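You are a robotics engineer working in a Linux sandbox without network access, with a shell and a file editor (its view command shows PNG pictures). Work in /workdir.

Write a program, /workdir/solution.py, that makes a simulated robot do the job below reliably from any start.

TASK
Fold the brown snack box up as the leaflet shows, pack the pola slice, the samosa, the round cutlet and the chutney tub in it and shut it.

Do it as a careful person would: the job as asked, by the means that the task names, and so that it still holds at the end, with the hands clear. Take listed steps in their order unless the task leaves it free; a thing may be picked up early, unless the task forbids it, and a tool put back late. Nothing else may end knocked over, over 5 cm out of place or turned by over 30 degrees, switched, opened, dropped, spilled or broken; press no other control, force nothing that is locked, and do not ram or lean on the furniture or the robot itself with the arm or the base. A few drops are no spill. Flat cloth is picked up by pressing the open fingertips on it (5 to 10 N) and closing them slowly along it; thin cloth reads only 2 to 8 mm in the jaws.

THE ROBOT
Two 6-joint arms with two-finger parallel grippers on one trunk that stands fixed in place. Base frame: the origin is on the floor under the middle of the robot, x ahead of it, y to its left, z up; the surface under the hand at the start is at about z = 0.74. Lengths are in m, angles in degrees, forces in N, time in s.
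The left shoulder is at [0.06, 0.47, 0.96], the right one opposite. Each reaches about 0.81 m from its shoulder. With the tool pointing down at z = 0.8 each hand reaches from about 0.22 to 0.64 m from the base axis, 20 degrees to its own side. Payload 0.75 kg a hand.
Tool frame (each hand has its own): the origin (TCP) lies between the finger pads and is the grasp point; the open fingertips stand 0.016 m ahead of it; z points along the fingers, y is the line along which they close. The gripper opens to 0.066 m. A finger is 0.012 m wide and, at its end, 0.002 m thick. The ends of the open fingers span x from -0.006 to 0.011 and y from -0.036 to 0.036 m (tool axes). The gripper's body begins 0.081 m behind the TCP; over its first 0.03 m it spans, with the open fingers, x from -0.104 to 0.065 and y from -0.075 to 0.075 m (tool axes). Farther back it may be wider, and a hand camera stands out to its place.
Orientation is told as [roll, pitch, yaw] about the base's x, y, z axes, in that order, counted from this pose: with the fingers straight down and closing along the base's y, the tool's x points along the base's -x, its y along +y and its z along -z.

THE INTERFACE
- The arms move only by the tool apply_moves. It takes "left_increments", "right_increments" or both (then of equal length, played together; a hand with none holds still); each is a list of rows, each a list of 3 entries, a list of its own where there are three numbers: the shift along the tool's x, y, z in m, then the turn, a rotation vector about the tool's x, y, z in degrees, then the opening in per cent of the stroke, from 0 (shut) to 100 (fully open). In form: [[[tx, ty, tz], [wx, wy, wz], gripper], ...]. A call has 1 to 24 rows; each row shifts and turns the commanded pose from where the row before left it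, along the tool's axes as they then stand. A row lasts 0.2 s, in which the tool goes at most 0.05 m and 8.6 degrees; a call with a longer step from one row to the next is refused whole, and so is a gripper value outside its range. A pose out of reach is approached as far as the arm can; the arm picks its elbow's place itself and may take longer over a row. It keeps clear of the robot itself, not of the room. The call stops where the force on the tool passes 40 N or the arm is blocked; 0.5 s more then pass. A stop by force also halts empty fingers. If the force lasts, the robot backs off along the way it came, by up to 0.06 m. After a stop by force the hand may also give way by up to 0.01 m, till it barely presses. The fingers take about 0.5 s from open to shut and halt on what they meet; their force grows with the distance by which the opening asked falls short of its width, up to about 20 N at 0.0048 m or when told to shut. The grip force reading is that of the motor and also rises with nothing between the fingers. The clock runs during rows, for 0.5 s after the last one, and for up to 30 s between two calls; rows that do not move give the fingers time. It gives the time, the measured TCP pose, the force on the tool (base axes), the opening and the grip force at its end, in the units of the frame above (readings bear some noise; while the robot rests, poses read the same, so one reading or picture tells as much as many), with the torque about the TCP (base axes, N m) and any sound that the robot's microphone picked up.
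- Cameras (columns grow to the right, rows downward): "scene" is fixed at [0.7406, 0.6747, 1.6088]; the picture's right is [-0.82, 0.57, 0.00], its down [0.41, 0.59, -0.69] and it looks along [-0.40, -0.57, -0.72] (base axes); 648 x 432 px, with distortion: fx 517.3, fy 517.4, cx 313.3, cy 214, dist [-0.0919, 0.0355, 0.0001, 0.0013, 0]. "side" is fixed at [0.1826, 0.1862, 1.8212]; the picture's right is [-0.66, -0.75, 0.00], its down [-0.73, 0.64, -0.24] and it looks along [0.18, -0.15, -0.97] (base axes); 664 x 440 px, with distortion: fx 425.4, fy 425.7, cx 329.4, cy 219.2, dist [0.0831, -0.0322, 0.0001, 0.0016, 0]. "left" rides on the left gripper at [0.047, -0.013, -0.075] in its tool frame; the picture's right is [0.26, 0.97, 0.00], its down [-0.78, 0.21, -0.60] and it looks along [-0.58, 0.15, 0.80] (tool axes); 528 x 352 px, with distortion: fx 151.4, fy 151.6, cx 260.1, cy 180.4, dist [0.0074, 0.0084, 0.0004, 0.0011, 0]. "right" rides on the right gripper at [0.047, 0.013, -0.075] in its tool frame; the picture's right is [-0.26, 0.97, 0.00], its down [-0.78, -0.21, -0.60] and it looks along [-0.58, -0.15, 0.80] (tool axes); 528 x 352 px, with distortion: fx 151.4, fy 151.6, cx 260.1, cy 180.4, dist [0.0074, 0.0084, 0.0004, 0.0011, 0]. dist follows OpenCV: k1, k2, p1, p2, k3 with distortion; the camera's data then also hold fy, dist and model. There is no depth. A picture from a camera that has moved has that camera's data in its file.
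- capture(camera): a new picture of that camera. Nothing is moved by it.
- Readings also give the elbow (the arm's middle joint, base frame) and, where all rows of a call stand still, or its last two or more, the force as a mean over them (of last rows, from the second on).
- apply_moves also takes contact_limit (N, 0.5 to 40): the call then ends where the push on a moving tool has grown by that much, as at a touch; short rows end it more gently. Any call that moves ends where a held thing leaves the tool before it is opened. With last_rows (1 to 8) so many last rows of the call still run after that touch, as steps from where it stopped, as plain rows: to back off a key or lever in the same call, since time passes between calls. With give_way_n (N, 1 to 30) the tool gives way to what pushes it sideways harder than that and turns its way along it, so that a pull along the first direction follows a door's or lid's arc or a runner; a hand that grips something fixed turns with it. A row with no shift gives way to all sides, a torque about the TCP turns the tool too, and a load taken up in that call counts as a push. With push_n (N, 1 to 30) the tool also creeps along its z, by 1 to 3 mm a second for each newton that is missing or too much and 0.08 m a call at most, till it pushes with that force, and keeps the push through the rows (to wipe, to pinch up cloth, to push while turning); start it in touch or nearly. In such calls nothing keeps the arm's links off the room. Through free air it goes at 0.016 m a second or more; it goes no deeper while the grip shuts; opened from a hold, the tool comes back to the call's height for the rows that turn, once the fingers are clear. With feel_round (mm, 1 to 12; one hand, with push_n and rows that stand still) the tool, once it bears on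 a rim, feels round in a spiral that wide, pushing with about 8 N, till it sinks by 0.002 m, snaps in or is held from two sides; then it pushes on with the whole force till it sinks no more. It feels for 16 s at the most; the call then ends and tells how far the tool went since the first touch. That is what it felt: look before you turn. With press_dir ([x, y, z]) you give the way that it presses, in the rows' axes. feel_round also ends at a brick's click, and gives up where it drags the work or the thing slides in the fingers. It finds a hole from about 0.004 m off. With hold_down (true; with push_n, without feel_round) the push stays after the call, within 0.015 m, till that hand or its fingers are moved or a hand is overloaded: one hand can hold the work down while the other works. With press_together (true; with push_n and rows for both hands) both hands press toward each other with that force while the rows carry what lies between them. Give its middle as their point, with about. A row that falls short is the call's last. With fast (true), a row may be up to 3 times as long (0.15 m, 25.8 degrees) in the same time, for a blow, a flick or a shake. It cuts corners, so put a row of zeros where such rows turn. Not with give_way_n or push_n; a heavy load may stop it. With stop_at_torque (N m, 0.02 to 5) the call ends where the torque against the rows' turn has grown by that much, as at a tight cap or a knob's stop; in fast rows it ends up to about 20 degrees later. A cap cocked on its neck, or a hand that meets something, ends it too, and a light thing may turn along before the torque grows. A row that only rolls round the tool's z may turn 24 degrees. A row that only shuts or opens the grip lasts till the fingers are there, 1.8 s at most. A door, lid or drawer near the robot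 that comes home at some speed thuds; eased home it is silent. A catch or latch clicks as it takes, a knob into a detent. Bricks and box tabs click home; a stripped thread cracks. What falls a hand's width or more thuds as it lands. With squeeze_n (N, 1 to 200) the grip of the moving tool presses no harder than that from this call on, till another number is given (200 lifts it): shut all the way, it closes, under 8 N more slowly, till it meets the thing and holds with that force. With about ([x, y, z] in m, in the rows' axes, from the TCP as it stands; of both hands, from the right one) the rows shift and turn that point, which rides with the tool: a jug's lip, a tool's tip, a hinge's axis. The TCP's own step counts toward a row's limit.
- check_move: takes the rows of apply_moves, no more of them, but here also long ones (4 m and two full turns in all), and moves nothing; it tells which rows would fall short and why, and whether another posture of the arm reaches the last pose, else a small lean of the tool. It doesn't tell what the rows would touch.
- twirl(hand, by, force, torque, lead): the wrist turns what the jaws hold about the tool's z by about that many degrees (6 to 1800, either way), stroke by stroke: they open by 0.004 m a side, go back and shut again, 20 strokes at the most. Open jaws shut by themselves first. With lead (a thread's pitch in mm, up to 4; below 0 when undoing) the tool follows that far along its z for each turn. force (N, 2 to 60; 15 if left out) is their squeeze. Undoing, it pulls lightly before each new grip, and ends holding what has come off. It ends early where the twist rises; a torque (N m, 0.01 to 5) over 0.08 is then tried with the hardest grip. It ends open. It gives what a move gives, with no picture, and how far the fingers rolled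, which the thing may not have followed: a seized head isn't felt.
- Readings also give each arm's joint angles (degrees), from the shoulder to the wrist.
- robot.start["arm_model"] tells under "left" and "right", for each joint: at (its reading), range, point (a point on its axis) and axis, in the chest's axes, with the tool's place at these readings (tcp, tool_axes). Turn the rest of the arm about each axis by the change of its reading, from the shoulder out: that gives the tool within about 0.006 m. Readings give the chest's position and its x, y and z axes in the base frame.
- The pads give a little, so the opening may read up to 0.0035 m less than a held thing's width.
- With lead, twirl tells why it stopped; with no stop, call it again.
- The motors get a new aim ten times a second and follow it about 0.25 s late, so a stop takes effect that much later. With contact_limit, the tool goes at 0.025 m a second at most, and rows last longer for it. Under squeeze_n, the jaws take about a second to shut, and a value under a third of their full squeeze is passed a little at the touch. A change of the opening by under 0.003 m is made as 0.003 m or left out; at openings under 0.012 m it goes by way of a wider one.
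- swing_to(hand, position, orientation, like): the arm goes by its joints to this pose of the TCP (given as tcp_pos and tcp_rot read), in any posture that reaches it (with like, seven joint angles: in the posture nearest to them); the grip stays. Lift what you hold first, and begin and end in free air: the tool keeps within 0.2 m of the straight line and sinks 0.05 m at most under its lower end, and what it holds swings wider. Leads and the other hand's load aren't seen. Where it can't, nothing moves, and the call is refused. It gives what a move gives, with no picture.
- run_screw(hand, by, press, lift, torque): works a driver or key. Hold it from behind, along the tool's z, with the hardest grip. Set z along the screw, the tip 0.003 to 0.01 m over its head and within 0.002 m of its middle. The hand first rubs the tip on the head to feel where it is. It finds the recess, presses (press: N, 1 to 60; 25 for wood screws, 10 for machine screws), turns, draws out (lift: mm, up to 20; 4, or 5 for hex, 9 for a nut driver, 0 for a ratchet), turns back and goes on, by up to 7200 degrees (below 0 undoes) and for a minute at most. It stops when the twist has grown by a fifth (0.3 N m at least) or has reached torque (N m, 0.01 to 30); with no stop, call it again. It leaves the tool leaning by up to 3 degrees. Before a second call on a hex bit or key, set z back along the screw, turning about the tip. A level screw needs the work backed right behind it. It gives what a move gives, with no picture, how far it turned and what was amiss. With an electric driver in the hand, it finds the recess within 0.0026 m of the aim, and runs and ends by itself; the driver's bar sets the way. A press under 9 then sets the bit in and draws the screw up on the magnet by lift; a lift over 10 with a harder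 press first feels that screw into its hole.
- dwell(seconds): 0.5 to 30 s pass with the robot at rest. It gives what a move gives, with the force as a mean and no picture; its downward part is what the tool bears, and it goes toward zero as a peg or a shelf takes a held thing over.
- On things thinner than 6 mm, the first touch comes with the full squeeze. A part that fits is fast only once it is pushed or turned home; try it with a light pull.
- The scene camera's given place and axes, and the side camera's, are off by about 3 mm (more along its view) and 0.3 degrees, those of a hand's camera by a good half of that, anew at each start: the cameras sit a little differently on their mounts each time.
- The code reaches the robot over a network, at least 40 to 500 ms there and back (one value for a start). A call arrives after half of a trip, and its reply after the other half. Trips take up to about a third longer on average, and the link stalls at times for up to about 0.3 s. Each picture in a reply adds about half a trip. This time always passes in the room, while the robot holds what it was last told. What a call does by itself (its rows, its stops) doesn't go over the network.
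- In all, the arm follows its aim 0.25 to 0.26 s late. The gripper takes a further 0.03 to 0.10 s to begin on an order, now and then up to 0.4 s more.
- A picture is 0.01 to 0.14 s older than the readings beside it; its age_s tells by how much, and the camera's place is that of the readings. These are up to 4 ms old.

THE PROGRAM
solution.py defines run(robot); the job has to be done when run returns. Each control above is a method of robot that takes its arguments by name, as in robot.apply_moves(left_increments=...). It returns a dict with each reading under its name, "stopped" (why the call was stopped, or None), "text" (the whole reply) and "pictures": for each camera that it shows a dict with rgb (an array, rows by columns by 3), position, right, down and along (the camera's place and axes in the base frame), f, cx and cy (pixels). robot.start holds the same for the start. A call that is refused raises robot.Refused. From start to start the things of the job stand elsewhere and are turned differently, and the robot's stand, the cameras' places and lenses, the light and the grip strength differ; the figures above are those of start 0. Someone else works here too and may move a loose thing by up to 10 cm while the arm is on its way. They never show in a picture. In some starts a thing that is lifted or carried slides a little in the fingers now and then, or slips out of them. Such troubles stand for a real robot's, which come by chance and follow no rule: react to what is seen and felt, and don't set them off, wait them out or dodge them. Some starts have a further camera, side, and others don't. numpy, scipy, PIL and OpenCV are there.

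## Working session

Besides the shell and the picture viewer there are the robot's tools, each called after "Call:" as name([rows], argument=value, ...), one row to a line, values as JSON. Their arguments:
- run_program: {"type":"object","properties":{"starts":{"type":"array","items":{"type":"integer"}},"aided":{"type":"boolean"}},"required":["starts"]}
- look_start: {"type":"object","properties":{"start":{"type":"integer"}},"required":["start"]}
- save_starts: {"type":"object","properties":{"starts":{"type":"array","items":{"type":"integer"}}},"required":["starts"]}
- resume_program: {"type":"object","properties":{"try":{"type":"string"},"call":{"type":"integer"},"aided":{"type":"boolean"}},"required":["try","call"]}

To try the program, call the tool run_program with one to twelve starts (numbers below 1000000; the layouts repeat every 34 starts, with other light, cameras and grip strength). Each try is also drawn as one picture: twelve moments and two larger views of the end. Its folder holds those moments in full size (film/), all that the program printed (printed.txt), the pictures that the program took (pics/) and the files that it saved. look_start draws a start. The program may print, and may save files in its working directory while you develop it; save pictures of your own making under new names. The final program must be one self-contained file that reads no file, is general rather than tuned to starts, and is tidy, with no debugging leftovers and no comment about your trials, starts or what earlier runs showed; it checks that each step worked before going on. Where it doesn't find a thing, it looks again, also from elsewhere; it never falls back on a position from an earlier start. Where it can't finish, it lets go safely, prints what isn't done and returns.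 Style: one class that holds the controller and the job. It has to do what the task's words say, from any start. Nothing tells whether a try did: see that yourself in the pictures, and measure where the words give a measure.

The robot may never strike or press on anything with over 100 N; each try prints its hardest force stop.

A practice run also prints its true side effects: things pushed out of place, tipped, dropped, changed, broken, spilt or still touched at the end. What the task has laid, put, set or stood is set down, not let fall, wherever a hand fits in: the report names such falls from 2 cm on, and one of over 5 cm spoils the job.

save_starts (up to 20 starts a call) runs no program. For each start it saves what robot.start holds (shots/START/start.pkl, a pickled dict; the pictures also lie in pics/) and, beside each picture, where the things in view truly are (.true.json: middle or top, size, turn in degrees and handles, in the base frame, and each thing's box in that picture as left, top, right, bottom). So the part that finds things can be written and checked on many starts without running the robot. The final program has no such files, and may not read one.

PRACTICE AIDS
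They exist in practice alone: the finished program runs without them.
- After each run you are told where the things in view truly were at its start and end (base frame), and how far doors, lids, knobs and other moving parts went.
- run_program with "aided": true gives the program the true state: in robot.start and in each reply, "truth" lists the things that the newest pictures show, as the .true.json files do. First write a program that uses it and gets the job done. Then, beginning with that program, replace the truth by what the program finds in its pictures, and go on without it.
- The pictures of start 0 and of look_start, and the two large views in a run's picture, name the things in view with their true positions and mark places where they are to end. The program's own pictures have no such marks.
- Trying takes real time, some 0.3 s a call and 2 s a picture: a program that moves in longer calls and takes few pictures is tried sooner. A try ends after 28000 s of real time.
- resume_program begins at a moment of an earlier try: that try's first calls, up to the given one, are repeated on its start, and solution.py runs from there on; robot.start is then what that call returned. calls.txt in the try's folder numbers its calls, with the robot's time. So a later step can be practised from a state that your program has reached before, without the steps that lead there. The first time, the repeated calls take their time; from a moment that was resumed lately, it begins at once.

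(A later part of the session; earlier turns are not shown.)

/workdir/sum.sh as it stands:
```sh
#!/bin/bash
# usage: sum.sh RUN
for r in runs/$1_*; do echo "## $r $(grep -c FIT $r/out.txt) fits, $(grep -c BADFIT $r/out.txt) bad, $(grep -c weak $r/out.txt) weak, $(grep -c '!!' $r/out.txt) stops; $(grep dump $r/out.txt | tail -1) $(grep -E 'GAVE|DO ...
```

Call:
run_program(starts=[10,11,12,13,14,15,18,19,20,22], aided=true)

```text
start 10: the program ran to its end; ended at 1407 s after 824 calls; force stops 0; side effects: none; picture: runs/127_start10/film.png
truly, at the start (base frame, m): brown snack box middle [0.409, 0.177, 0.741], turned 23.0 degrees; pola slice middle [0.555, -0.202, 0.761], turned -93.0 degrees; brown snack box inside top [0.409, 0.178, 0.743], turned 23.0 degrees; samosa middle [0.472, -0.198, 0.759], turned -93.0 degrees; round cutlet middle [0.388, -0.193, 0.759], turned 87.0 degrees; chutney tub middle [0.305, -0.189, 0.761], turned -93.0 degrees; small white board middle [0.43, -0.196, 0.745], turned -93.0 degrees; brown snack box left side middle [0.298, 0.13, 0.741], turned to 0.0 degrees (shut 90.0, open 0.0); brown snack box left front ear middle [0.347, 0.013, 0.741], turned to -0.0 degrees (shut 90.0, open 0.0); brown snack box front wall middle [0.458, 0.061, 0.741], turned to -0.0 degrees (shut 90.0, open 0.0); brown snack box left back ear middle [0.25, 0.246, 0.741], turned to 0.0 degrees (shut 90.0, open 0.0); brown snack box wall top middle [0.469, 0.036, 0.741], turned to -0.0 degrees (shut 90.0, open 0.0); brown snack box back wall middle [0.361, 0.293, 0.741], turned to -0.0 degrees (shut 90.0, open 0.0); brown snack box inner wall middle [0.479, 0.011, 0.741], turned to 0.0 degrees (shut 90.0, open 0.0); green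 napkin middle [0.638, -0.414, 0.763], its own corners [[0.653, -0.417, 0.741], [0.671, -0.31, 0.741], [0.606, -0.345, 0.754], [0.621, -0.533, 0.741]], 23% lying open; brown snack box right side middle [0.521, 0.223, 0.741], turned to 0.0 degrees (shut 90.0, open 0.0)
truly, at the end (base frame, m): brown snack box middle [0.383, 0.024, 0.741], turned 0.0 degrees; pola slice middle [0.432, 0.073, 0.754], turned -120.0 degrees; brown snack box inside top [0.383, 0.026, 0.743], turned 0.0 degrees; round cutlet middle [0.425, -0.018, 0.752], turned 15.0 degrees; chutney tub middle [0.345, -0.016, 0.754], turned -78.0 degrees; small white board middle [0.43, -0.196, 0.745], turned -93.0 degrees; green napkin middle [0.638, -0.414, 0.763], its own corners [[0.653, -0.417, 0.741], [0.671, -0.31, 0.741], [0.606, -0.345, 0.754], [0.621, -0.533, 0.741]], 23% lying open; brown snack box wall top middle [0.383, -0.075, 0.79], turned to 79.7 degrees (shut 90.0, open 0.0); brown snack box left front ear middle [0.316, -0.075, 0.766], turned to 89.6 degrees (shut 90.0, open 0.0); brown snack box front wall middle [0.383, -0.078, 0.766], turned to 89.5 degrees (shut 90.0, open 0.0)
truly, parts that move: brown snack box left side turns from 90 (shut) to 0 (open) degrees: 0 at the start, 0 to 145.8 on the way, 89.6 at the end; brown snack box left front ear turns from 90 (shut) to 0 (open) degrees: -0 at the start, -25.4 to 153.3 on the way, 89.6 at the end; brown snack box front wall turns from 90 (shut) to 0 (open) degrees: -0 at the start, -0.2 to 90.6 on the way, 89.5 at the end; brown snack box left back ear turns from 90 (shut) to 0 (open) degrees: 0 at the start, -25.5 to 157.7 on the way, 90.1 at the end; brown snack box wall top turns from 90 (shut) to 0 (open) degrees: -0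 at the start, -1 to 95.7 on the way, 79.7 at the end; brown snack box back wall turns from 90 (shut) to 0 (open) degrees: -0 at the start, -0.8 to 90.5 on the way, 87.5 at the end; brown snack box inner wall turns from 90 (shut) to 0 (open) degrees: 0 at the start, 0 to 111 on the way, 99.3 at the end; brown snack box right side turns from 90 (shut) to 0 (open) degrees: 0 at the start, 0 to 147.2 on the way, 89.6 at the end

start 11: the program ran to its end; ended at 1508 s after 954 calls; force stops 0; side effects: none; picture: runs/127_start11/film.png
truly, at the start (base frame, m): brown snack box middle [0.43, 0.128, 0.741], turned 25.0 degrees; pola slice middle [0.309, -0.288, 0.761], turned 98.0 degrees; brown snack box inside top [0.43, 0.13, 0.743], turned 25.0 degrees; samosa middle [0.391, -0.277, 0.759], turned 98.0 degrees; round cutlet middle [0.475, -0.265, 0.759], turned -82.0 degrees; chutney tub middle [0.557, -0.254, 0.761], turned 98.0 degrees; brown snack box left side middle [0.321, 0.077, 0.741], turned to 0.0 degrees (shut 90.0, open 0.0); brown snack box left front ear middle [0.375, -0.038, 0.741], turned to -0.0 degrees (shut 90.0, open 0.0); brown snack box left back ear middle [0.268, 0.191, 0.741], turned to 0.0 degrees (shut 90.0, open 0.0); brown snack box front wall middle [0.484, 0.014, 0.741], turned to -0.0 degrees (shut 90.0, open 0.0); brown snack box back wall middle [0.377, 0.242, 0.741], turned to -0.0 degrees (shut 90.0, open 0.0); brown snack box wall top middle [0.495, -0.01, 0.741], turned to -0.0 degrees (shut 90.0, open 0.0); small white board middle [0.433, -0.271, 0.745], turned 98.0 degrees; brown snack box inner wall middle [0.507, -0.035, 0.741], turned to 0.0 degrees (shut 90.0, open 0.0); brown snack box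 right side middle [0.54, 0.18, 0.741], turned to 0.0 degrees (shut 90.0, open 0.0); brown snack box right front ear middle [0.594, 0.064, 0.741], turned to -0.0 degrees (shut 90.0, open 0.0)
truly, at the end (base frame, m): brown snack box middle [0.388, 0.02, 0.741], turned 0.0 degrees; pola slice middle [0.426, 0.062, 0.754], turned -92.0 degrees; brown snack box inside top [0.388, 0.022, 0.743], turned 0.0 degrees; samosa middle [0.352, 0.065, 0.752], turned -16.0 degrees; round cutlet middle [0.429, -0.021, 0.752], turned 143.0 degrees; chutney tub middle [0.346, -0.021, 0.754], turned 112.0 degrees; small white board middle [0.433, -0.271, 0.745], turned 98.0 degrees; green napkin middle [0.638, -0.463, 0.763], its own corners [[0.653, -0.467, 0.741], [0.671, -0.36, 0.741], [0.606, -0.395, 0.754], [0.621, -0.583, 0.741]], 23% lying open; brown snack box wall top middle [0.387, -0.078, 0.79], turned to 81.7 degrees (shut 90.0, open 0.0); brown snack box left front ear middle [0.32, -0.078, 0.766], turned to 89.6 degrees (shut 90.0, open 0.0); brown snack box front wall middle [0.387, -0.082, 0.766], turned to 89.6 degrees (shut 90.0, open 0.0)
truly, parts that move: brown snack box left side turns from 90 (shut) to 0 (open) degrees: 0 at the start, 0 to 151.3 on the way, 89.5 at the end; brown snack box left front ear turns from 90 (shut) to 0 (open) degrees: -0 at the start, -47.1 to 153.1 on the way, 89.6 at the end; brown snack box left back ear turns from 90 (shut) to 0 (open) degrees: 0 at the start, -47.1 to 157.9 on the way, 89.4 at the end; brown snack box front wall turns from 90 (shut) to 0 (open) degrees: -0 at the start, -0.2 to 90.6 on the way, 89.6 at the end; brown snack box back wall turns from 90 (shut) to 0 (open) degrees: -0 at the start, -0.7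 to 90.5 on the way, 87.5 at the end; brown snack box wall top turns from 90 (shut) to 0 (open) degrees: -0 at the start, -0.1 to 97.5 on the way, 81.7 at the end; brown snack box inner wall turns from 90 (shut) to 0 (open) degrees: 0 at the start, -0.1 to 111 on the way, 98.8 at the end; brown snack box right side turns from 90 (shut) to 0 (open) degrees: 0 at the start, 0 to 147 on the way, 89.5 at the end

start 12: the program ran to its end; ended at 1446 s after 896 calls; force stops 1, the hardest at 43 N; side effects: none; picture: runs/127_start12/film.png
truly, at the start (base frame, m): brown snack box middle [0.33, 0.108, 0.741], turned 7.0 degrees; pola slice middle [0.32, -0.241, 0.761], turned 88.0 degrees; brown snack box inside top [0.33, 0.109, 0.743], turned 7.0 degrees; samosa middle [0.402, -0.244, 0.759], turned 88.0 degrees; round cutlet middle [0.487, -0.247, 0.759], turned -92.0 degrees; chutney tub middle [0.569, -0.251, 0.761], turned 88.0 degrees; brown snack box front wall middle [0.346, -0.017, 0.741], turned to -0.0 degrees (shut 90.0, open 0.0); brown snack box left front ear middle [0.227, -0.034, 0.741], turned to -0.0 degrees (shut 90.0, open 0.0); brown snack box wall top middle [0.35, -0.044, 0.741], turned to -0.0 degrees (shut 90.0, open 0.0); brown snack box inner wall middle [0.353, -0.071, 0.741], turned to 0.0 degrees (shut 90.0, open 0.0); small white board middle [0.445, -0.246, 0.745], turned 88.0 degrees; brown snack box left side middle [0.211, 0.092, 0.741], turned to 0.0 degrees (shut 90.0, open 0.0); brown snack box right front ear middle [0.466, -0.003, 0.741], turned to -0.0 degrees (shut 90.0, open 0.0); brown snack box right side middle [0.45, 0.123, 0.741], turned to 0.0 degrees (shut 90.0, open 0.0); brown snack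 box back wall middle [0.314, 0.232, 0.741], turned to -0.0 degrees (shut 90.0, open 0.0); brown snack box left back ear middle [0.195, 0.216, 0.741], turned to 0.0 degrees (shut 90.0, open 0.0)
truly, at the end (base frame, m): brown snack box middle [0.389, 0.015, 0.741], turned 0.0 degrees; pola slice middle [0.431, 0.057, 0.754], turned -97.0 degrees; brown snack box inside top [0.389, 0.017, 0.743], turned 0.0 degrees; samosa middle [0.355, 0.056, 0.752], turned -22.0 degrees; small white board middle [0.445, -0.245, 0.745], turned 88.0 degrees; green napkin middle [0.588, -0.464, 0.763], its own corners [[0.603, -0.467, 0.741], [0.621, -0.36, 0.741], [0.556, -0.395, 0.754], [0.571, -0.583, 0.741]], 23% lying open; brown snack box wall top middle [0.388, -0.083, 0.79], turned to 80.7 degrees (shut 90.0, open 0.0); brown snack box left front ear middle [0.321, -0.083, 0.766], turned to 89.6 degrees (shut 90.0, open 0.0); brown snack box front wall middle [0.388, -0.086, 0.766], turned to 89.5 degrees (shut 90.0, open 0.0); brown snack box inner wall middle [0.388, -0.08, 0.767], turned to 98.8 degrees (shut 90.0, open 0.0)
truly, parts that move: brown snack box front wall turns from 90 (shut) to 0 (open) degrees: -0 at the start, -0.2 to 90.6 on the way, 89.5 at the end; brown snack box left front ear turns from 90 (shut) to 0 (open) degrees: -0 at the start, -27.9 to 153.4 on the way, 89.6 at the end; brown snack box wall top turns from 90 (shut) to 0 (open) degrees: -0 at the start, -1.1 to 95.3 on the way, 80.7 at the end; brown snack box inner wall turns from 90 (shut) to 0 (open) degrees: 0 at the start, 0 to 111 on the way, 98.8 at the end; brown snack box left side turns from 90 (shut) to 0 (open) degrees: 0 at the start, 0 to 146.8 on the way, 89.5 at the end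; brown snack box right front ear turns from 90 (shut) to 0 (open) degrees: -0 at the start, -36.8 to 153.1 on the way, 89.6 at the end; brown snack box right side turns from 90 (shut) to 0 (open) degrees: 0 at the start, 0 to 149 on the way, 89.5 at the end; brown snack box back wall turns from 90 (shut) to 0 (open) degrees: -0 at the start, -0.7 to 90.5 on the way, 87.5 at the end

start 13: the program ran to its end; ended at 1557 s after 822 calls; force stops 1, the hardest at 40 N; side effects: none; picture: runs/127_start13/film.png
truly, at the start (base frame, m): brown snack box middle [0.472, 0.078, 0.741], turned -19.0 degrees; pola slice middle [0.658, -0.2, 0.761], turned -87.0 degrees; brown snack box inside top [0.472, 0.08, 0.743], turned -19.0 degrees; samosa middle [0.575, -0.205, 0.759], turned -87.0 degrees; round cutlet middle [0.491, -0.21, 0.759], turned 93.0 degrees; chutney tub middle [0.408, -0.214, 0.761], turned -87.0 degrees; small white board middle [0.533, -0.207, 0.745], turned -87.0 degrees; brown snack box left side middle [0.357, 0.117, 0.741], turned to 0.0 degrees (shut 90.0, open 0.0); brown snack box left front ear middle [0.316, -0.003, 0.741], turned to -0.0 degrees (shut 90.0, open 0.0); brown snack box front wall middle [0.431, -0.041, 0.741], turned to -0.0 degrees (shut 90.0, open 0.0); brown snack box inner wall middle [0.413, -0.092, 0.741], turned to 0.0 degrees (shut 90.0, open 0.0); brown snack box wall top middle [0.422, -0.067, 0.741], turned to -0.0 degrees (shut 90.0, open 0.0); brown snack box left back ear middle [0.398, 0.236, 0.741], turned to 0.0 degrees (shut 90.0, open 0.0); brown snack box right front ear middle [0.544, -0.081, 0.741], turned to -0.0 degrees (shut 90.0, open 0.0); brown snack box back wall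 middle [0.512, 0.197, 0.741], turned to -0.0 degrees (shut 90.0, open 0.0); green napkin middle [0.688, -0.464, 0.763], its own corners [[0.703, -0.467, 0.741], [0.721, -0.36, 0.741], [0.656, -0.395, 0.754], [0.671, -0.583, 0.741]], 23% lying open
truly, at the end (base frame, m): brown snack box middle [0.41, 0.058, 0.742], turned 1.0 degrees; pola slice middle [0.658, -0.2, 0.761], turned -87.0 degrees; brown snack box inside top [0.41, 0.059, 0.743], turned 1.0 degrees; samosa middle [0.575, -0.205, 0.759], turned -87.0 degrees; round cutlet middle [0.491, -0.21, 0.759], turned 93.0 degrees; chutney tub middle [0.408, -0.214, 0.761], turned -87.0 degrees; brown snack box wall top middle [0.412, -0.041, 0.79], turned to 80.2 degrees (shut 90.0, open 0.0); brown snack box inner wall middle [0.412, -0.037, 0.767], turned to 98.9 degrees (shut 90.0, open 0.0); brown snack box front wall middle [0.412, -0.044, 0.766], turned to 89.5 degrees (shut 90.0, open 0.0); brown snack box right side middle [0.507, 0.06, 0.766], turned to 88.7 degrees (shut 90.0, open 0.0); brown snack box left side middle [0.313, 0.056, 0.766], turned to 89.7 degrees (shut 90.0, open 0.0); brown snack box left back ear middle [0.338, 0.155, 0.766], turned to 89.4 degrees (shut 90.0, open 0.0); brown snack box left lid wing middle [0.295, 0.305, 0.75], turned to 26.1 degrees (shut 90.0, open 0.0); brown snack box right back ear middle [0.477, 0.158, 0.766], turned to 88.1 degrees (shut 90.0, open 0.0); brown snack box back wall middle [0.407, 0.183, 0.742], turned to -0.0 degrees (shut 90.0, open 0.0); brown snack box lid middle [0.404, 0.304, 0.741], turned to 0.0 degrees (shut 90.0, open 0.0)
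truly, parts that move: brown snack box left side turns from 90 (shut) to 0 (open) degrees: 0 at the start, 0 to 153.9 on the way, 89.7 at the end; brown snack box left front ear turns from 90 (shut) to 0 (open) degrees: -0 at the start, -56.2 to 152.9 on the way, 89.6 at the end; brown snack box front wall turns from 90 (shut) to 0 (open) degrees: -0 at the start, -0.2 to 90.5 on the way, 89.5 at the end; brown snack box inner wall turns from 90 (shut) to 0 (open) degrees: 0 at the start, -0.1 to 110.2 on the way, 98.9 at the end; brown snack box wall top turns from 90 (shut) to 0 (open) degrees: -0 at the start, -1 to 98 on the way, 80.2 at the end; brown snack box left back ear turns from 90 (shut) to 0 (open) degrees: 0 at the start, -56.2 to 158.9 on the way, 89.4 at the end; brown snack box right front ear turns from 90 (shut) to 0 (open) degrees: -0 at the start, -31 to 154.1 on the way, 89.6 at the end; brown snack box back wall turns from 90 (shut) to 0 (open) degrees: -0 at the start, -2 to 0.2 on the way, -0 at the end

start 14: the program ran to its end; ended at 1579 s after 888 calls; force stops 0; side effects: none; picture: runs/127_start14/film.png
truly, at the start (base frame, m): brown snack box middle [0.385, 0.176, 0.741], turned 1.0 degrees; pola slice middle [0.559, -0.197, 0.761], turned -95.0 degrees; brown snack box inside top [0.385, 0.178, 0.743], turned 1.0 degrees; samosa middle [0.477, -0.19, 0.759], turned -95.0 degrees; round cutlet middle [0.393, -0.183, 0.759], turned 85.0 degrees; chutney tub middle [0.31, -0.176, 0.761], turned -95.0 degrees; small white board middle [0.434, -0.187, 0.745], turned -95.0 degrees; brown snack box front wall middle [0.388, 0.05, 0.741], turned to -0.0 degrees (shut 90.0, open 0.0); brown snack box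 left front ear middle [0.267, 0.046, 0.741], turned to -0.0 degrees (shut 90.0, open 0.0); brown snack box left side middle [0.264, 0.173, 0.741], turned to 0.0 degrees (shut 90.0, open 0.0); brown snack box wall top middle [0.389, 0.023, 0.741], turned to -0.0 degrees (shut 90.0, open 0.0); brown snack box inner wall middle [0.389, -0.004, 0.741], turned to 0.0 degrees (shut 90.0, open 0.0); brown snack box right front ear middle [0.508, 0.051, 0.741], turned to -0.0 degrees (shut 90.0, open 0.0); brown snack box right side middle [0.506, 0.179, 0.741], turned to 0.0 degrees (shut 90.0, open 0.0); brown snack box back wall middle [0.382, 0.302, 0.741], turned to -0.0 degrees (shut 90.0, open 0.0); brown snack box left back ear middle [0.262, 0.298, 0.741], turned to 0.0 degrees (shut 90.0, open 0.0)
truly, at the end (base frame, m): brown snack box middle [0.387, 0.029, 0.741], turned 1.0 degrees; pola slice middle [0.438, 0.075, 0.754], turned -118.0 degrees; brown snack box inside top [0.387, 0.03, 0.743], turned 1.0 degrees; round cutlet middle [0.433, -0.014, 0.752], turned -5.0 degrees; chutney tub middle [0.35, -0.012, 0.754], turned -80.0 degrees; small white board middle [0.434, -0.187, 0.745], turned -95.0 degrees; green napkin middle [0.638, -0.414, 0.763], its own corners [[0.653, -0.417, 0.741], [0.671, -0.31, 0.741], [0.606, -0.345, 0.754], [0.621, -0.533, 0.741]], 23% lying open; brown snack box wall top middle [0.389, -0.07, 0.79], turned to 80.3 degrees (shut 90.0, open 0.0); brown snack box left front ear middle [0.322, -0.071, 0.766], turned to 89.6 degrees (shut 90.0, open 0.0)
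truly, parts that move: brown snack box front wall turns from 90 (shut) to 0 (open) degrees: -0 at the start, -0.2 to 90.6 on the way, 89.5 at the end; brown snack box left front ear turns from 90 (shut) to 0 (open) degrees: -0 at the start, -28.4 to 153.7 on the way, 89.6 at the end; brown snack box left side turns from 90 (shut) to 0 (open) degrees: 0 at the start, 0 to 146.9 on the way, 89.5 at the end; brown snack box wall top turns from 90 (shut) to 0 (open) degrees: -0 at the start, -0.9 to 98.1 on the way, 80.3 at the end; brown snack box inner wall turns from 90 (shut) to 0 (open) degrees: 0 at the start, -0.3 to 110.6 on the way, 98.7 at the end; brown snack box right front ear turns from 90 (shut) to 0 (open) degrees: -0 at the start, -24.8 to 152.3 on the way, 89.6 at the end; brown snack box right side turns from 90 (shut) to 0 (open) degrees: 0 at the start, 0 to 145.2 on the way, 89.5 at the end; brown snack box back wall turns from 90 (shut) to 0 (open) degrees: -0 at the start, -0.7 to 90.5 on the way, 87.5 at the end

start 15: the program ran to its end; ended at 1904 s after 917 calls; force stops 5, the hardest at 40 N; side effects: none; picture: runs/127_start15/film.png
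truly, at the start (base frame, m): brown snack box middle [0.459, 0.092, 0.741], turned 8.0 degrees; pola slice middle [0.558, -0.199, 0.761], turned -89.0 degrees; brown snack box inside top [0.458, 0.094, 0.743], turned 8.0 degrees; samosa middle [0.475, -0.202, 0.759], turned -89.0 degrees; round cutlet middle [0.391, -0.203, 0.759], turned 91.0 degrees; chutney tub middle [0.308, -0.205, 0.761], turned -89.0 degrees; small white board middle [0.433, -0.203, 0.745], turned -89.0 degrees; brown snack box left side middle [0.339, 0.075, 0.741], turned to 0.0 degrees (shut 90.0, open 0.0); brown snack box left front ear middle [0.358, -0.051, 0.741], turned to -0.0 degrees (shut 90.0, open 0.0); brown snack box left back ear middle [0.321, 0.199, 0.741], turned to 0.0 degrees (shut 90.0, open 0.0); brown snack box inner wall middle [0.485, -0.086, 0.741], turned to 0.0 degrees (shut 90.0, open 0.0); brown snack box wall top middle [0.481, -0.059, 0.741], turned to -0.0 degrees (shut 90.0, open 0.0); brown snack box front wall middle [0.477, -0.032, 0.741], turned to -0.0 degrees (shut 90.0, open 0.0); brown snack box back wall middle [0.44, 0.217, 0.741], turned to -0.0 degrees (shut 90.0, open 0.0); brown snack box left lid wing middle [0.312, 0.323, 0.741], turned to 0.0 degrees (shut 90.0, open 0.0); brown snack box lid middle [0.422, 0.336, 0.741], turned to 0.0 degrees (shut 90.0, open 0.0)
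truly, at the end (base frame, m): brown snack box middle [0.386, 0.021, 0.741], turned 1.0 degrees; pola slice middle [0.439, 0.07, 0.754], turned -116.0 degrees; brown snack box inside top [0.386, 0.023, 0.743], turned 1.0 degrees; round cutlet middle [0.428, -0.018, 0.752], turned -58.0 degrees; chutney tub middle [0.351, -0.017, 0.754], turned -74.0 degrees; small white board middle [0.433, -0.203, 0.745], turned -89.0 degrees; green napkin middle [0.638, -0.413, 0.763], its own corners [[0.653, -0.417, 0.741], [0.671, -0.31, 0.741], [0.606, -0.345, 0.754], [0.621, -0.533, 0.741]], 23% lying open; brown snack box wall top middle [0.388, -0.077, 0.79], turned to 80.6 degrees (shut 90.0, open 0.0); brown snack box left front ear middle [0.32, -0.078, 0.766], turned to 89.6 degrees (shut 90.0, open 0.0); brown snack box front wall middle [0.388, -0.081, 0.766], turned to 89.5 degrees (shut 90.0, open 0.0)
truly, parts that move: brown snack box left side turns from 90 (shut) to 0 (open) degrees: 0 at the start, 0 to 146.8 on the way, 89.6 at the end; brown snack box left front ear turns from 90 (shut) to 0 (open) degrees: -0 at the start, -27.9 to 152 on the way, 89.6 at the end; brown snack box left back ear turns from 90 (shut) to 0 (open) degrees: 0 at the start, -27.9 to 157.5 on the way, 89.7 at the end; brown snack box inner wall turns from 90 (shut) to 0 (open) degrees: 0 at the start, -0.7 to 110.7 on the way, 98.4 at the end; brown snack box wall top turns from 90 (shut) to 0 (open) degrees: -0 at the start, -1 to 97.7 on the way, 80.6 at the end; brown snack box front wall turns from 90 (shut) to 0 (open) degrees: -0 at the start, -0.2 to 90.7 on the way, 89.5 at the end; brown snack box back wall turns from 90 (shut) to 0 (open) degrees: -0 at the start, -0.5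 to 90.5 on the way, 87.5 at the end; brown snack box left lid wing turns from 90 (shut) to 0 (open) degrees: 0 at the start, 0 to 162 on the way, 88.8 at the end

start 18: the program ran to its end; ended at 1785 s after 910 calls; force stops 3, the hardest at 41 N; side effects: none; picture: runs/127_start18/film.png
truly, at the start (base frame, m): brown snack box middle [0.457, 0.031, 0.741], turned -2.0 degrees; pola slice middle [0.552, -0.284, 0.761], turned -100.0 degrees; brown snack box inside top [0.457, 0.033, 0.743], turned -2.0 degrees; samosa middle [0.471, -0.27, 0.759], turned -100.0 degrees; round cutlet middle [0.388, -0.256, 0.759], turned 80.0 degrees; chutney tub middle [0.306, -0.241, 0.761], turned -100.0 degrees; brown snack box left side middle [0.337, 0.036, 0.741], turned to 0.0 degrees (shut 90.0, open 0.0); brown snack box left back ear middle [0.342, 0.161, 0.741], turned to 0.0 degrees (shut 90.0, open 0.0); small white board middle [0.429, -0.263, 0.745], turned -100.0 degrees; brown snack box left front ear middle [0.332, -0.092, 0.741], turned to -0.0 degrees (shut 90.0, open 0.0); brown snack box back wall middle [0.462, 0.157, 0.741], turned to -0.0 degrees (shut 90.0, open 0.0); brown snack box front wall middle [0.453, -0.095, 0.741], turned to -0.0 degrees (shut 90.0, open 0.0); brown snack box wall top middle [0.452, -0.122, 0.741], turned to -0.0 degrees (shut 90.0, open 0.0); brown snack box inner wall middle [0.451, -0.149, 0.741], turned to 0.0 degrees (shut 90.0, open 0.0); brown snack box right side middle [0.578, 0.027, 0.741], turned to 0.0 degrees (shut 90.0, open 0.0); brown snack box left lid wing middle [0.356, 0.285, 0.741], turned to 0.0 degrees (shut 90.0, open 0.0)
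truly, at the end (base frame, m): brown snack box middle [0.387, 0.022, 0.741], turned -1.0 degrees; brown snack box inside top [0.387, 0.024, 0.743], turned -1.0 degrees; samosa middle [0.347, 0.064, 0.752], turned 95.0 degrees; round cutlet middle [0.429, -0.02, 0.752], turned -71.0 degrees; chutney tub middle [0.349, -0.017, 0.754], turned -86.0 degrees; small white board middle [0.429, -0.263, 0.745], turned -100.0 degrees; green napkin middle [0.638, -0.514, 0.763], its own corners [[0.653, -0.517, 0.741], [0.671, -0.41, 0.741], [0.606, -0.445, 0.754], [0.621, -0.633, 0.741]], 23% lying open; brown snack box wall top middle [0.385, -0.076, 0.79], turned to 78.7 degrees (shut 90.0, open 0.0); brown snack box left front ear middle [0.318, -0.075, 0.766], turned to 89.6 degrees (shut 90.0, open 0.0); brown snack box front wall middle [0.385, -0.08, 0.766], turned to 89.5 degrees (shut 90.0, open 0.0)
truly, parts that move: brown snack box left side turns from 90 (shut) to 0 (open) degrees: 0 at the start, 0 to 147 on the way, 89.6 at the end; brown snack box left back ear turns from 90 (shut) to 0 (open) degrees: 0 at the start, -27.8 to 157.9 on the way, 90.1 at the end; brown snack box left front ear turns from 90 (shut) to 0 (open) degrees: -0 at the start, -27.8 to 152.7 on the way, 89.6 at the end; brown snack box back wall turns from 90 (shut) to 0 (open) degrees: -0 at the start, -0.6 to 90.5 on the way, 87.5 at the end; brown snack box front wall turns from 90 (shut) to 0 (open) degrees: -0 at the start, -0.2 to 90.6 on the way, 89.5 at the end; brown snack box wall top turns from 90 (shut) to 0 (open) degrees: -0 at the start, -1 to 88.1 on the way, 78.7 at the end; brown snack box inner wall turns from 90 (shut) to 0 (open) degrees: 0 at the start, -0.2 to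 113.8 on the way, 100.3 at the end; brown snack box right side turns from 90 (shut) to 0 (open) degrees: 0 at the start, 0 to 148.6 on the way, 89.6 at the end

start 19: the program ran to its end; ended at 1610 s after 894 calls; force stops 2, the hardest at 40 N; side effects: none; picture: runs/127_start19/film.png
truly, at the start (base frame, m): brown snack box middle [0.392, 0.117, 0.741], turned 22.0 degrees; pola slice middle [0.357, -0.266, 0.761], turned 104.0 degrees; brown snack box inside top [0.391, 0.118, 0.743], turned 22.0 degrees; samosa middle [0.437, -0.246, 0.759], turned 104.0 degrees; round cutlet middle [0.519, -0.226, 0.759], turned -76.0 degrees; chutney tub middle [0.599, -0.206, 0.761], turned 104.0 degrees; small white board middle [0.478, -0.236, 0.745], turned 104.0 degrees; brown snack box left side middle [0.28, 0.072, 0.741], turned to 0.0 degrees (shut 90.0, open 0.0); brown snack box left front ear middle [0.327, -0.047, 0.741], turned to -0.0 degrees (shut 90.0, open 0.0); brown snack box front wall middle [0.439, 0.0, 0.741], turned to -0.0 degrees (shut 90.0, open 0.0); brown snack box wall top middle [0.449, -0.025, 0.741], turned to -0.0 degrees (shut 90.0, open 0.0); brown snack box inner wall middle [0.459, -0.05, 0.741], turned to 0.0 degrees (shut 90.0, open 0.0); brown snack box left back ear middle [0.233, 0.188, 0.741], turned to 0.0 degrees (shut 90.0, open 0.0); brown snack box back wall middle [0.345, 0.233, 0.741], turned to -0.0 degrees (shut 90.0, open 0.0); brown snack box right side middle [0.503, 0.162, 0.741], turned to 0.0 degrees (shut 90.0, open 0.0); brown snack box right front ear middle [0.551, 0.044, 0.741], turned to -0.0 degrees (shut 90.0, open 0.0)
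truly, at the end (base frame, m): brown snack box middle [0.38, 0.028, 0.741], turned 1.0 degrees; pola slice middle [0.417, 0.074, 0.754], turned -92.0 degrees; brown snack box inside top [0.38, 0.03, 0.743], turned 1.0 degrees; samosa middle [0.344, 0.069, 0.752], turned -5.0 degrees; chutney tub middle [0.341, -0.012, 0.754], turned 29.0 degrees; small white board middle [0.478, -0.236, 0.745], turned 104.0 degrees; green napkin middle [0.638, -0.464, 0.763], its own corners [[0.653, -0.467, 0.741], [0.671, -0.36, 0.741], [0.606, -0.395, 0.754], [0.621, -0.583, 0.741]], 23% lying open; brown snack box wall top middle [0.381, -0.07, 0.79], turned to 80.3 degrees (shut 90.0, open 0.0); brown snack box left front ear middle [0.314, -0.071, 0.766], turned to 89.6 degrees (shut 90.0, open 0.0)
truly, parts that move: brown snack box left side turns from 90 (shut) to 0 (open) degrees: 0 at the start, 0 to 146.9 on the way, 89.6 at the end; brown snack box left front ear turns from 90 (shut) to 0 (open) degrees: -0 at the start, -27.9 to 152.9 on the way, 89.6 at the end; brown snack box front wall turns from 90 (shut) to 0 (open) degrees: -0 at the start, -0.2 to 90.6 on the way, 89.5 at the end; brown snack box wall top turns from 90 (shut) to 0 (open) degrees: -0 at the start, -1 to 81 on the way, 80.3 at the end; brown snack box inner wall turns from 90 (shut) to 0 (open) degrees: 0 at the start, -0.2 to 118.6 on the way, 98.7 at the end; brown snack box left back ear turns from 90 (shut) to 0 (open) degrees: 0 at the start, -27.9 to 157.6 on the way, 90.1 at the end; brown snack box back wall turns from 90 (shut) to 0 (open) degrees: -0 at the start, -0.6 to 90.5 on the way, 87.5 at the end; brown snack box right side turns from 90 (shut) to 0 (open) degrees: 0 at the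 start, 0 to 147.5 on the way, 89.6 at the end

start 20: the program ran to its end; ended at 1688 s after 978 calls; force stops 0; side effects: none; picture: runs/127_start20/film.png
truly, at the start (base frame, m): brown snack box middle [0.376, 0.196, 0.741], turned 36.0 degrees; pola slice middle [0.358, -0.228, 0.761], turned 94.0 degrees; brown snack box inside top [0.375, 0.197, 0.743], turned 36.0 degrees; samosa middle [0.441, -0.222, 0.759], turned 94.0 degrees; round cutlet middle [0.525, -0.216, 0.759], turned -86.0 degrees; chutney tub middle [0.608, -0.21, 0.761], turned 94.0 degrees; brown snack box left side middle [0.279, 0.125, 0.741], turned to 0.0 degrees (shut 90.0, open 0.0); brown snack box left front ear middle [0.354, 0.022, 0.741], turned to 0.0 degrees (shut 90.0, open 0.0); brown snack box front wall middle [0.45, 0.094, 0.741], turned to -0.0 degrees (shut 90.0, open 0.0); small white board middle [0.483, -0.219, 0.745], turned 94.0 degrees; brown snack box wall top middle [0.466, 0.072, 0.741], turned to -0.0 degrees (shut 90.0, open 0.0); brown snack box inner wall middle [0.482, 0.05, 0.741], turned to 0.0 degrees (shut 90.0, open 0.0); brown snack box left back ear middle [0.205, 0.226, 0.741], turned to 0.0 degrees (shut 90.0, open 0.0); brown snack box back wall middle [0.302, 0.297, 0.741], turned to -0.0 degrees (shut 90.0, open 0.0); brown snack box right side middle [0.474, 0.267, 0.741], turned to 0.0 degrees (shut 90.0, open 0.0); brown snack box right front ear middle [0.549, 0.164, 0.741], turned to -0.0 degrees (shut 90.0, open 0.0)
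truly, at the end (base frame, m): brown snack box middle [0.39, 0.035, 0.741], turned 1.0 degrees; pola slice middle [0.43, 0.076, 0.754], turned -91.0 degrees; brown snack box inside top [0.39, 0.036, 0.743], turned 1.0 degrees; samosa middle [0.355, 0.081, 0.752], turned -15.0 degrees; round cutlet middle [0.434, -0.005, 0.752], turned 65.0 degrees; green napkin middle [0.588, -0.414, 0.763], its own corners [[0.603, -0.417, 0.741], [0.621, -0.31, 0.741], [0.556, -0.345, 0.754], [0.571, -0.533, 0.741]], 23% lying open; small white board middle [0.483, -0.219, 0.745], turned 94.0 degrees; brown snack box wall top middle [0.391, -0.064, 0.79], turned to 80.4 degrees (shut 90.0, open 0.0); brown snack box left front ear middle [0.324, -0.065, 0.766], turned to 89.6 degrees (shut 90.0, open 0.0)
truly, parts that move: brown snack box left side turns from 90 (shut) to 0 (open) degrees: 0 at the start, 0 to 146.8 on the way, 89.5 at the end; brown snack box left front ear turns from 90 (shut) to 0 (open) degrees: 0 at the start, -27.9 to 153.6 on the way, 89.6 at the end; brown snack box front wall turns from 90 (shut) to 0 (open) degrees: -0 at the start, -0.2 to 91.1 on the way, 89.6 at the end; brown snack box wall top turns from 90 (shut) to 0 (open) degrees: -0 at the start, -0.8 to 97.2 on the way, 80.4 at the end; brown snack box inner wall turns from 90 (shut) to 0 (open) degrees: 0 at the start, -0.4 to 113.8 on the way, 99.9 at the end; brown snack box left back ear turns from 90 (shut) to 0 (open) degrees: 0 at the start, -27.9 to 156.2 on the way, 90 at the end; brown snack box back wall turns from 90 (shut) to 0 (open) degrees: -0 at the start, -0.7 to 90.5 on the way, 87.5 at the end; brown snack box right side turns from 90 (shut) to 0 (open) degrees: 0 at the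 start, 0 to 147 on the way, 89.5 at the end

start 22: the program ran to its end; ended at 1705 s after 1016 calls; force stops 1, the hardest at 40 N; side effects: none; picture: runs/127_start22/film.png
truly, at the start (base frame, m): brown snack box middle [0.396, 0.133, 0.741], turned -22.0 degrees; pola slice middle [0.551, -0.187, 0.761], turned -94.0 degrees; brown snack box inside top [0.397, 0.135, 0.743], turned -22.0 degrees; samosa middle [0.469, -0.183, 0.759], turned -94.0 degrees; round cutlet middle [0.384, -0.177, 0.759], turned 86.0 degrees; chutney tub middle [0.302, -0.172, 0.761], turned -94.0 degrees; small white board middle [0.426, -0.18, 0.745], turned -94.0 degrees; brown snack box left front ear middle [0.236, 0.061, 0.741], turned to -0.0 degrees (shut 90.0, open 0.0); brown snack box inner wall middle [0.328, -0.033, 0.741], turned to 0.0 degrees (shut 90.0, open 0.0); brown snack box left side middle [0.284, 0.179, 0.741], turned to 0.0 degrees (shut 90.0, open 0.0); brown snack box front wall middle [0.348, 0.017, 0.741], turned to -0.0 degrees (shut 90.0, open 0.0); brown snack box right front ear middle [0.459, -0.03, 0.741], turned to -0.0 degrees (shut 90.0, open 0.0); brown snack box wall top middle [0.338, -0.008, 0.741], turned to -0.0 degrees (shut 90.0, open 0.0); brown snack box left back ear middle [0.332, 0.295, 0.741], turned to 0.0 degrees (shut 90.0, open 0.0); brown snack box right side middle [0.508, 0.087, 0.741], turned to 0.0 degrees (shut 90.0, open 0.0); brown snack box back wall middle [0.444, 0.25, 0.741], turned to -0.0 degrees (shut 90.0, open 0.0)
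truly, at the end (base frame, m): brown snack box middle [0.385, 0.027, 0.741], turned 1.0 degrees; pola slice middle [0.438, 0.075, 0.754], turned -118.0 degrees; brown snack box inside top [0.385, 0.028, 0.743], turned 1.0 degrees; round cutlet middle [0.427, -0.013, 0.752], turned -124.0 degrees; chutney tub middle [0.346, -0.014, 0.754], turned -93.0 degrees; small white board middle [0.426, -0.18, 0.745], turned -94.0 degrees; green napkin middle [0.638, -0.413, 0.763], its own corners [[0.653, -0.417, 0.741], [0.671, -0.31, 0.741], [0.606, -0.345, 0.754], [0.621, -0.533, 0.741]], 23% lying open; brown snack box wall top middle [0.386, -0.072, 0.79], turned to 80.7 degrees (shut 90.0, open 0.0); brown snack box left front ear middle [0.319, -0.073, 0.766], turned to 89.6 degrees (shut 90.0, open 0.0); brown snack box front wall middle [0.386, -0.075, 0.766], turned to 89.5 degrees (shut 90.0, open 0.0)
truly, parts that move: brown snack box left front ear turns from 90 (shut) to 0 (open) degrees: -0 at the start, -52.6 to 152.7 on the way, 89.6 at the end; brown snack box inner wall turns from 90 (shut) to 0 (open) degrees: 0 at the start, -0.1 to 118.5 on the way, 98.3 at the end; brown snack box left side turns from 90 (shut) to 0 (open) degrees: 0 at the start, 0 to 152.8 on the way, 89.6 at the end; brown snack box front wall turns from 90 (shut) to 0 (open) degrees: -0 at the start, -0.2 to 90.6 on the way, 89.5 at the end; brown snack box right front ear turns from 90 (shut) to 0 (open) degrees: -0 at the start, -36.5 to 149.7 on the way, 89.6 at the end; brown snack box wall top turns from 90 (shut) to 0 (open) degrees: -0 at the start, -1.1 to 95.2 on the way, 80.7 at the end; brown snack box left back ear turns from 90 (shut) to 0 (open) degrees: 0 at the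 start, -52.5 to 157.5 on the way, 90 at the end; brown snack box right side turns from 90 (shut) to 0 (open) degrees: 0 at the start, 0 to 148.9 on the way, 89.6 at the end
```

```bash
cd /workdir; ./sum.sh 127
```

```text
## runs/127_start10 101 fits, 3 bad, 0 weak, 3 stops; dump 822 step 13 real 1904s DONE
697 TROUBLE ('the round cutlet has moved')
    carry < pack < attempt
 home o 53.9 lid=94 tuck=86
## runs/127_start11 116 fits, 8 bad, 0 weak, 4 stops; dump 952 step 13 real 2121s DONE
448 TROUBLE ('the tabs of the front wall have not clicked')
    lock_front < attempt
758 TROUBLE ('the right arm was stopped')
 home o 53.4 lid=94 tuck=86
## runs/127_start12 112 fits, 4 bad, 1 weak, 2 stops; dump 894 step 13 real 2027s DONE
 home o 54.2 back=88 lid=94 tuck=86 ns=89
## runs/127_start13 127 fits, 7 bad, 0 weak, 3 stops; dump 692 step 7 real 1647s GAVE UP
268 TROUBLE ('the far front ear does not stay in')
    turn_ears < attempt
710 TROUBLE ('the back wall does not stay up')
    raise_back < attempt
738 TROUBLE ('the back wall does not stay up')
    raise_back < attempt
766 TROUBLE ('the back wall does not stay up')
    raise_back < attempt
794 TROUBLE ('the back wall does not stay up')
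    raise_back < attempt
822 TROUBLE ('the back wall does not stay up')
    raise_back < attempt
## runs/127_start14 113 fits, 4 bad, 0 weak, 1 stops; dump 886 step 13 real 2168s DONE
 home o 54.4 lid=94 tuck=86
## runs/127_start15 113 fits, 5 bad, 0 weak, 10 stops; dump 915 step 13 real 2320s DONE
390 TROUBLE ('the right arm was stopped')
 home o 54.0 lid=94 tuck=85 ns=90
## runs/127_start18 112 fits, 9 bad, 0 weak, 7 stops; dump 908 step 13 real 2316s DONE
886 TROUBLE ('the lid does not stay shut')
    shut_lid < attempt
 home o 53.8 
## runs/127_start19 109 fits, 5 bad, 0 weak, 9 stops; dump 892 step 13 real 2128s DONE
 home o 54.0 lid=94 tuck=85
## runs/127_start20 120 fits, 10 bad, 1 weak, 6 stops; dump 976 step 13 real 2281s DONE
402 TROUBLE ('the tabs of the front wall have not clicked')
    lock_front < attempt
837 TROUBLE ('the right arm was stopped')
 home o 54.1 back=88 lid=94 tuck=86 ns=89
## runs/127_start22 131 fits, 7 bad, 0 weak, 6 stops; dump 1014 step 13 real 2311s DONE
297 TROUBLE ('the left arm cannot reach [0.516 0.092 0.815]')
    path_rows < follow < turn_ear < turn_ears
314 TROUBLE ('the far front ear does not stay in')
    turn_ears < attempt
772 TROUBLE ('the lid is out of reach')
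    raise_lid < raise_back < attempt
887 TROUBLE ('the round cutlet has moved')
    carry < pack < attempt
 home o 54.0 lid=94 tuck=86
```

```bash
cd /workdir && cat src/f_lid.py | head -75; sed -n '/== folding the flaps/,/^738/p' runs/127_start13/out.txt | cut -c1-125 | head -70
```

```text
    # ------------------------------------------------------------ back wall and lid

    def raise_lid(self, goal=94):
        """Take the near wing by its faces and pull the back wall and the lid up with it."""
        def grip(back, flip, lean, height=0.02, pull=0.0):
            box = dict(self.box, back=back, lid=0)
            point = in_plane(crease_frame(box, 'near wing', -0.01), 0.003, height)
            R = turn(box['R'][:, 0], 0.55 * back + lean) @ jaws_across(
                crease_frame(dict(box, back=0), 'near wing'), 0, flip, 0)
            return pressing(tip_at(point, R), point, pull * panel_frames(box)['lid'][0][:, 1])

        hand, way = 'left', np.linspace(self.box['back'], goal, 13)
        style = self.style(hand, lambda *style: [grip(way[0], *style, 0.065)] + [grip(back, *style) for back in way[::4]],
                           (0, 8, -8))
        if style is None:
            raise Failure('the lid is out of reach')
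        self.approach(hand, grip(way[0], *style, 0.065), 0.05)
        self.unsure['back'] = [dict(back=back, lid=-2) for back in np.arange(0, 60, 1.5)]
        self.follow(hand, [grip(way[0], *style, 0.05), grip(way[0], *style), dict(opening=0, rows=7)], speed=0.08, squeeze_n=7)
        self.trace(hand, f'grip {style}')
        self.follow(hand, [grip(back, *style, pull=1.0) for back in way[1:]] + [dict(rows=14)], speed=0.08)
        self.trace(hand, 'raised')
        self.follow(hand, [grip(back, *style) for back in np.linspace(goal, 42, 7)[1:]], speed=0.08)
        self.let_go(hand, 0.05, 0.055)
        self.trace(hand, 'off')
        self.lift_off('right')
        self.look(hand, 'scene')

    def stop_box(self, hand, name, look):
        """Stand the fingers on the table against the front or back wall, so that the box cannot slide."""
        def pose(flip, lean, off=0.0, up=0.0, force=0.0):
            crease = crease_frame(self.box, name)
            R = turn(crease.axis, -28) @ jaws_across(crease_frame(self.box, 'near side'), lean, flip, 0)
            point = in_plane(crease, 0.0105 + off, up - CARD / 2)
            return pressing(tip_at(point, R), point, -force * Z)

        style = self.style(hand, lambda *style: [pose(*style, 0.015, 0.07), pose(*style)], (0,))
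        if style is None:
            raise Failure(f'the {name} wall is out of reach')
        if look:
            self.approach(hand, pose(*style, 0.015, 0.07), 0.06)
        else:
            self.travel(hand, pose(*style, 0.015, 0.07)['p'], pose(*style)['R'], 0.06)
        self.follow(hand, [pose(*style, 0.012, 0.02)], speed=0.08)
        self.follow(hand, [pose(*style, 0, 0.005)], speed=0.04)
        self.settle(hand)
        self.follow(hand, [pose(*style), dict(pose(*style, force=12), rows=3)], speed=0.04)
        self.trace(hand, 'stop')

    def push_lid(self, goal=68):
        """Push the lid over from behind with the left hand, while the right one keeps the box from sliding.

        Toward the end the left hand leans well back, which leaves room for the right one."""
        def pose(back, lid, flip, lean, off=0.0, force=0.0):
            R, t = panel_frames(dict(self.box, back=back, lid=lid))['lid']
            late = np.clip((back + lid - 120) / 35, 0, 1)
            tool = turn(self.box['R'][:, 0], -25 - late * more) @ jaws_across(crease_frame(self.box, 'near side'), lean, flip, 0)
            end = t + R @ [0, 0.345, -CARD / 2]
            behind = np.clip((105 - back - lid) / 40, 0, 1)
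            point = ((1 - behind) * (t + R @ [0, 0.25 - 0.015 * late, -CARD / 2 - 0.003])
                     + behind * (end + 0.03 * tool[:, 2] + 0.014 * np.cross(self.box['R'][:, 0], tool[:, 2])))
            point = point + off * self.box['R'][:, 1]
            return pressing(dict(p=point - tool @ [0.003, 0, 0.016], R=tool), point, force * R[:, 2])

        if self.box['back'] + self.box['lid'] < 138:
            self.stop_box('right', 'front', True)
        back, lid = self.box['back'], self.box['lid']
        upright = np.clip(back + lid - 75, 32, 48)
        rising = [(angle, min(lid, 90 + upright - angle)) for angle in np.linspace(back, 90, 7)]
        rising += [(90, angle) for angle in np.linspace(rising[-1][1], upright, 5)[1:]]
        sinking = [(90, angle) for angle in np.linspace(upright, goal, 7)[1:]]
        if back + lid >= 138:
            rising, sinking = [(back, lid)], [(90, max(goal, back + lid - 90))]
        for more in (17, 12, 7):
            style = self.style('left', lambda *style: [pose(back, lid, *style, 0.025)]
== folding the flaps of the lid
472 place lid 400,75 0.000 now 0.039 l 0,98,92 e -1,1,-2 F 2,-2,-2 o 40.1 
476 FIT 78 0.65 d 0,0 -0.2 fbe=106/88!
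477 grip near side 0 (-1, 0) l -97,0,35 e 0,3,-5 F -1,1,3 o 2.2 T=378,76,-1
480 FIT 98 0.74 d -1,0 -0.2 fbe=106/88!
483 FIT 124 0.69 d -1,-1 -0.2 fbe=106/88!
487 touch 0.0 (-1, 0) 42 -3.7 l -109,247,16 e 2,0,-1 F -3,0,10 o 46.6 T=402,67,0
488 press 18 l -109,247,16 e 2,0,-2 F -3,1,21 o 46.6 
489 press 27 l -109,247,16 e 2,0,-2 F -3,-1,27 o 46.6 
490 pinch -3.7 l -109,248,16 e 2,1,-2 F -13,0,29 o 46.6 
491 rock l -91,248,27 e 5,1,-4 F -10,0,21 o 36.2 nw=46 T=405,67,-1
493 off l -110,246,83 e 4,-1,-1 F 0,0,-3 o 66.1 nw=19
494 FIT 75 0.59 d 0,-1 0.5 nw=16/19 fbe=106/88!
497 FIT 108 0.66 d 0,-1 0.4 fbe=106/88!
503 touch 0.0 (-1, 0) 42 -3.0 l -109,247,16 e 2,0,-1 F -2,-1,6 o 41.6 T=404,67,-1
504 press 18 l -109,247,16 e 2,0,-2 F -4,1,20 o 41.6 
505 press 22 l -109,247,16 e 2,0,-2 F -5,1,26 o 41.6 
506 pinch -2.8 l -109,247,16 e 2,0,-2 F -5,2,28 o 41.2 
507 rock l -94,247,26 e 2,0,-3 F -4,0,17 o 33.5 nw=66 T=405,67,-1
509 off l -113,245,83 e 3,-2,-1 F -1,-1,-2 o 65.5 nw=32 T=405,66,-1
510 BADFIT 75 0.54 d 1,2 0.6 nw=88/32! fbe=106/88!
513 FIT 115 0.76 d 0,-1 0.2 nw=88/32! fbe=106/88!
516 touch 0.0 (1, 10) 37 -3.7 l 113,249,16 e 2,0,-2 F 0,-2,8 o 44.3 T=406,67,-1
517 press 18 l 114,249,16 e 3,0,-2 F -4,1,19 o 43.7 
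518 press 27 l 114,249,15 e 4,0,-2 F 0,0,26 o 43.9 
519 pinch -3.4 l 115,249,15 e 4,0,-3 F 8,1,29 o 42.7 T=406,67,-2
520 rock l 89,248,23 e -7,-1,-7 F 4,0,14 o 25.6 fw=3 T=406,66,-1
522 off l 117,251,81 e 3,2,-4 F 0,0,-2 o 66.1 
523 BADFIT 61 0.66 d 0,4 0.6 nw=88/32! fbe=106/88! fw=27/3!
526 FIT 95 0.70 d -1,-1 0.3 nw=88/32! fbe=106/88! fw=27/3!
532 touch 0.0 (1, 10) 37 -3.0 l 111,250,17 e 1,0,-2 F -1,0,5 o 38.9 T=405,65,-1
533 press 18 l 111,250,16 e 2,1,-2 F -2,2,17 o 38.9 
534 press 22 l 111,250,16 e 2,1,-3 F 0,0,20 o 38.9 
535 pinch -3.0 l 111,250,16 e 2,1,-3 F -1,0,22 o 38.3 nbe=90
536 rock l 89,256,17 e -8,7,-11 F 1,0,1 o 0.0 T=407,68,-1
538 off l 120,252,85 e 4,3,0 F 2,-1,-3 o 66.1 T=405,66,0
541 BADFIT 345 0.74 d -1,-2 0.3 nw=87/32! fbe=106/88! fw=11/2!
544 FIT 114 0.78 d -1,-2 0.3 nw=87/32! fbe=106/88!
550 touch 0.0 (1, 10) 37 -3.0 l 112,248,16 e 2,-2,-2 F 0,0,6 o 43.6 
551 press 18 l 113,248,16 e 2,-2,-2 F -4,1,18 o 43.6 
552 press 27 l 113,248,15 e 2,-2,-3 F 2,1,26 o 43.6 
553 pinch -3.1 l 113,247,15 e 2,-2,-3 F 9,2,29 o 43.2 
554 rock l 90,246,23 e -7,-3,-7 F 7,-1,12 o 25.0 fw=8 T=406,63,2
556 off l 116,246,83 e 3,-4,-1 F -1,0,-3 o 65.9 
557 BADFIT 57 0.62 d -1,3 -0.2 nw=87/32! fbe=106/88! fw=21/8!
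560 FIT 99 0.74 d -1,-1 -0.3 nw=87/32! fbe=105/88! fw=21/8!
566 touch 0.0 (1, 10) 37 -3.0 l 109,251,16 e -1,2,-2 F 1,-1,10 o 41.6 fw=9 T=405,62,2
567 press 18 l 110,251,16 e -1,2,-2 F 4,-1,23 o 41.6 
568 press 22 l 110,251,16 e -1,2,-2 F 3,-1,27 o 41.6 
569 pinch -2.6 l 110,251,16 e -1,2,-2 F 4,-1,28 o 41.2 
570 rock l 94,251,27 e -3,2,-2 F 5,-3,12 o 35.5 fw=49 T=408,61,3
572 off l 113,253,80 e -2,3,-4 F -1,-1,-3 o 66.1 fw=21 T=407,61,3
575 FIT 327 0.69 d 0,-1 0.6 nw=84/32! fbe=105/88! fw=22/21
578 FIT 95 0.72 d 0,-1 0.7 nw=84/32! fbe=105/88!
583 touch 0.0 (1, 10) 37 -3.0 l 109,249,16 e -1,-1,-2 F 1,-1,8 o 39.8 
584 press 18 l 109,249,16 e -1,-1,-2 F 4,0,18 o 39.8 
585 press 22 l 109,249,16 e -1,-1,-2 F 4,-1,22 o 39.8 fw=22
586 pinch -2.8 l 109,249,16 e -2,-1,-2 F 4,-2,22 o 39.4 
587 rock l 94,249,26 e -3,-1,-3 F 4,-2,16 o 32.4 fw=64 T=409,60,5
589 off l 114,247,84 e -1,-2,-1 F -1,0,-2 o 66.1 fw=30 T=408,59,5
592 FIT 338 0.71 d 0,-1 0.1 nw=83/32! fbe=105/88! fw=34/30
595 FIT 96 0.73 d 0,-1 0.1 nw=83/32! fbe=105/88!
600 anchor 28 (1, 10) 33 29 l 99,249,16 e 1,0,-2 F 1,0,13 o 66.1 
602 curl 52,8,54 32 l 89,250,21 e 0,1,-2 F 8,-1,12 o 52.0 fw=50 T=407,60,5
603 curl 76,20,46 32 l 80,251,24 e -1,2,-2 F 9,-3,16 o 43.9 fw=69 T=406,59,6
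604 curl 100,30,36 32 l 73,252,25 e 1,3,-1 F 9,-1,16 o 34.6 fw=79 T=404,59,7
605 curl 124,33,23 32 l 66,252,21 e 1,3,-2 F 9,-1,22 o 22.0 fw=96 T=402,58,8
606 curl 148,33,16 30 l 62,252,19 e 0,3,-2 F 12,-2,24 o 11.7 fw=112 T=401,58,8
607 dwell l 62,252,18 e -1,3,-2 F 12,-2,24 o 11.2 fw=112
610 off l 89,248,85 e -1,-1,1 F 0,0,-3 o 66.1 fw=64 T=398,56,8
```

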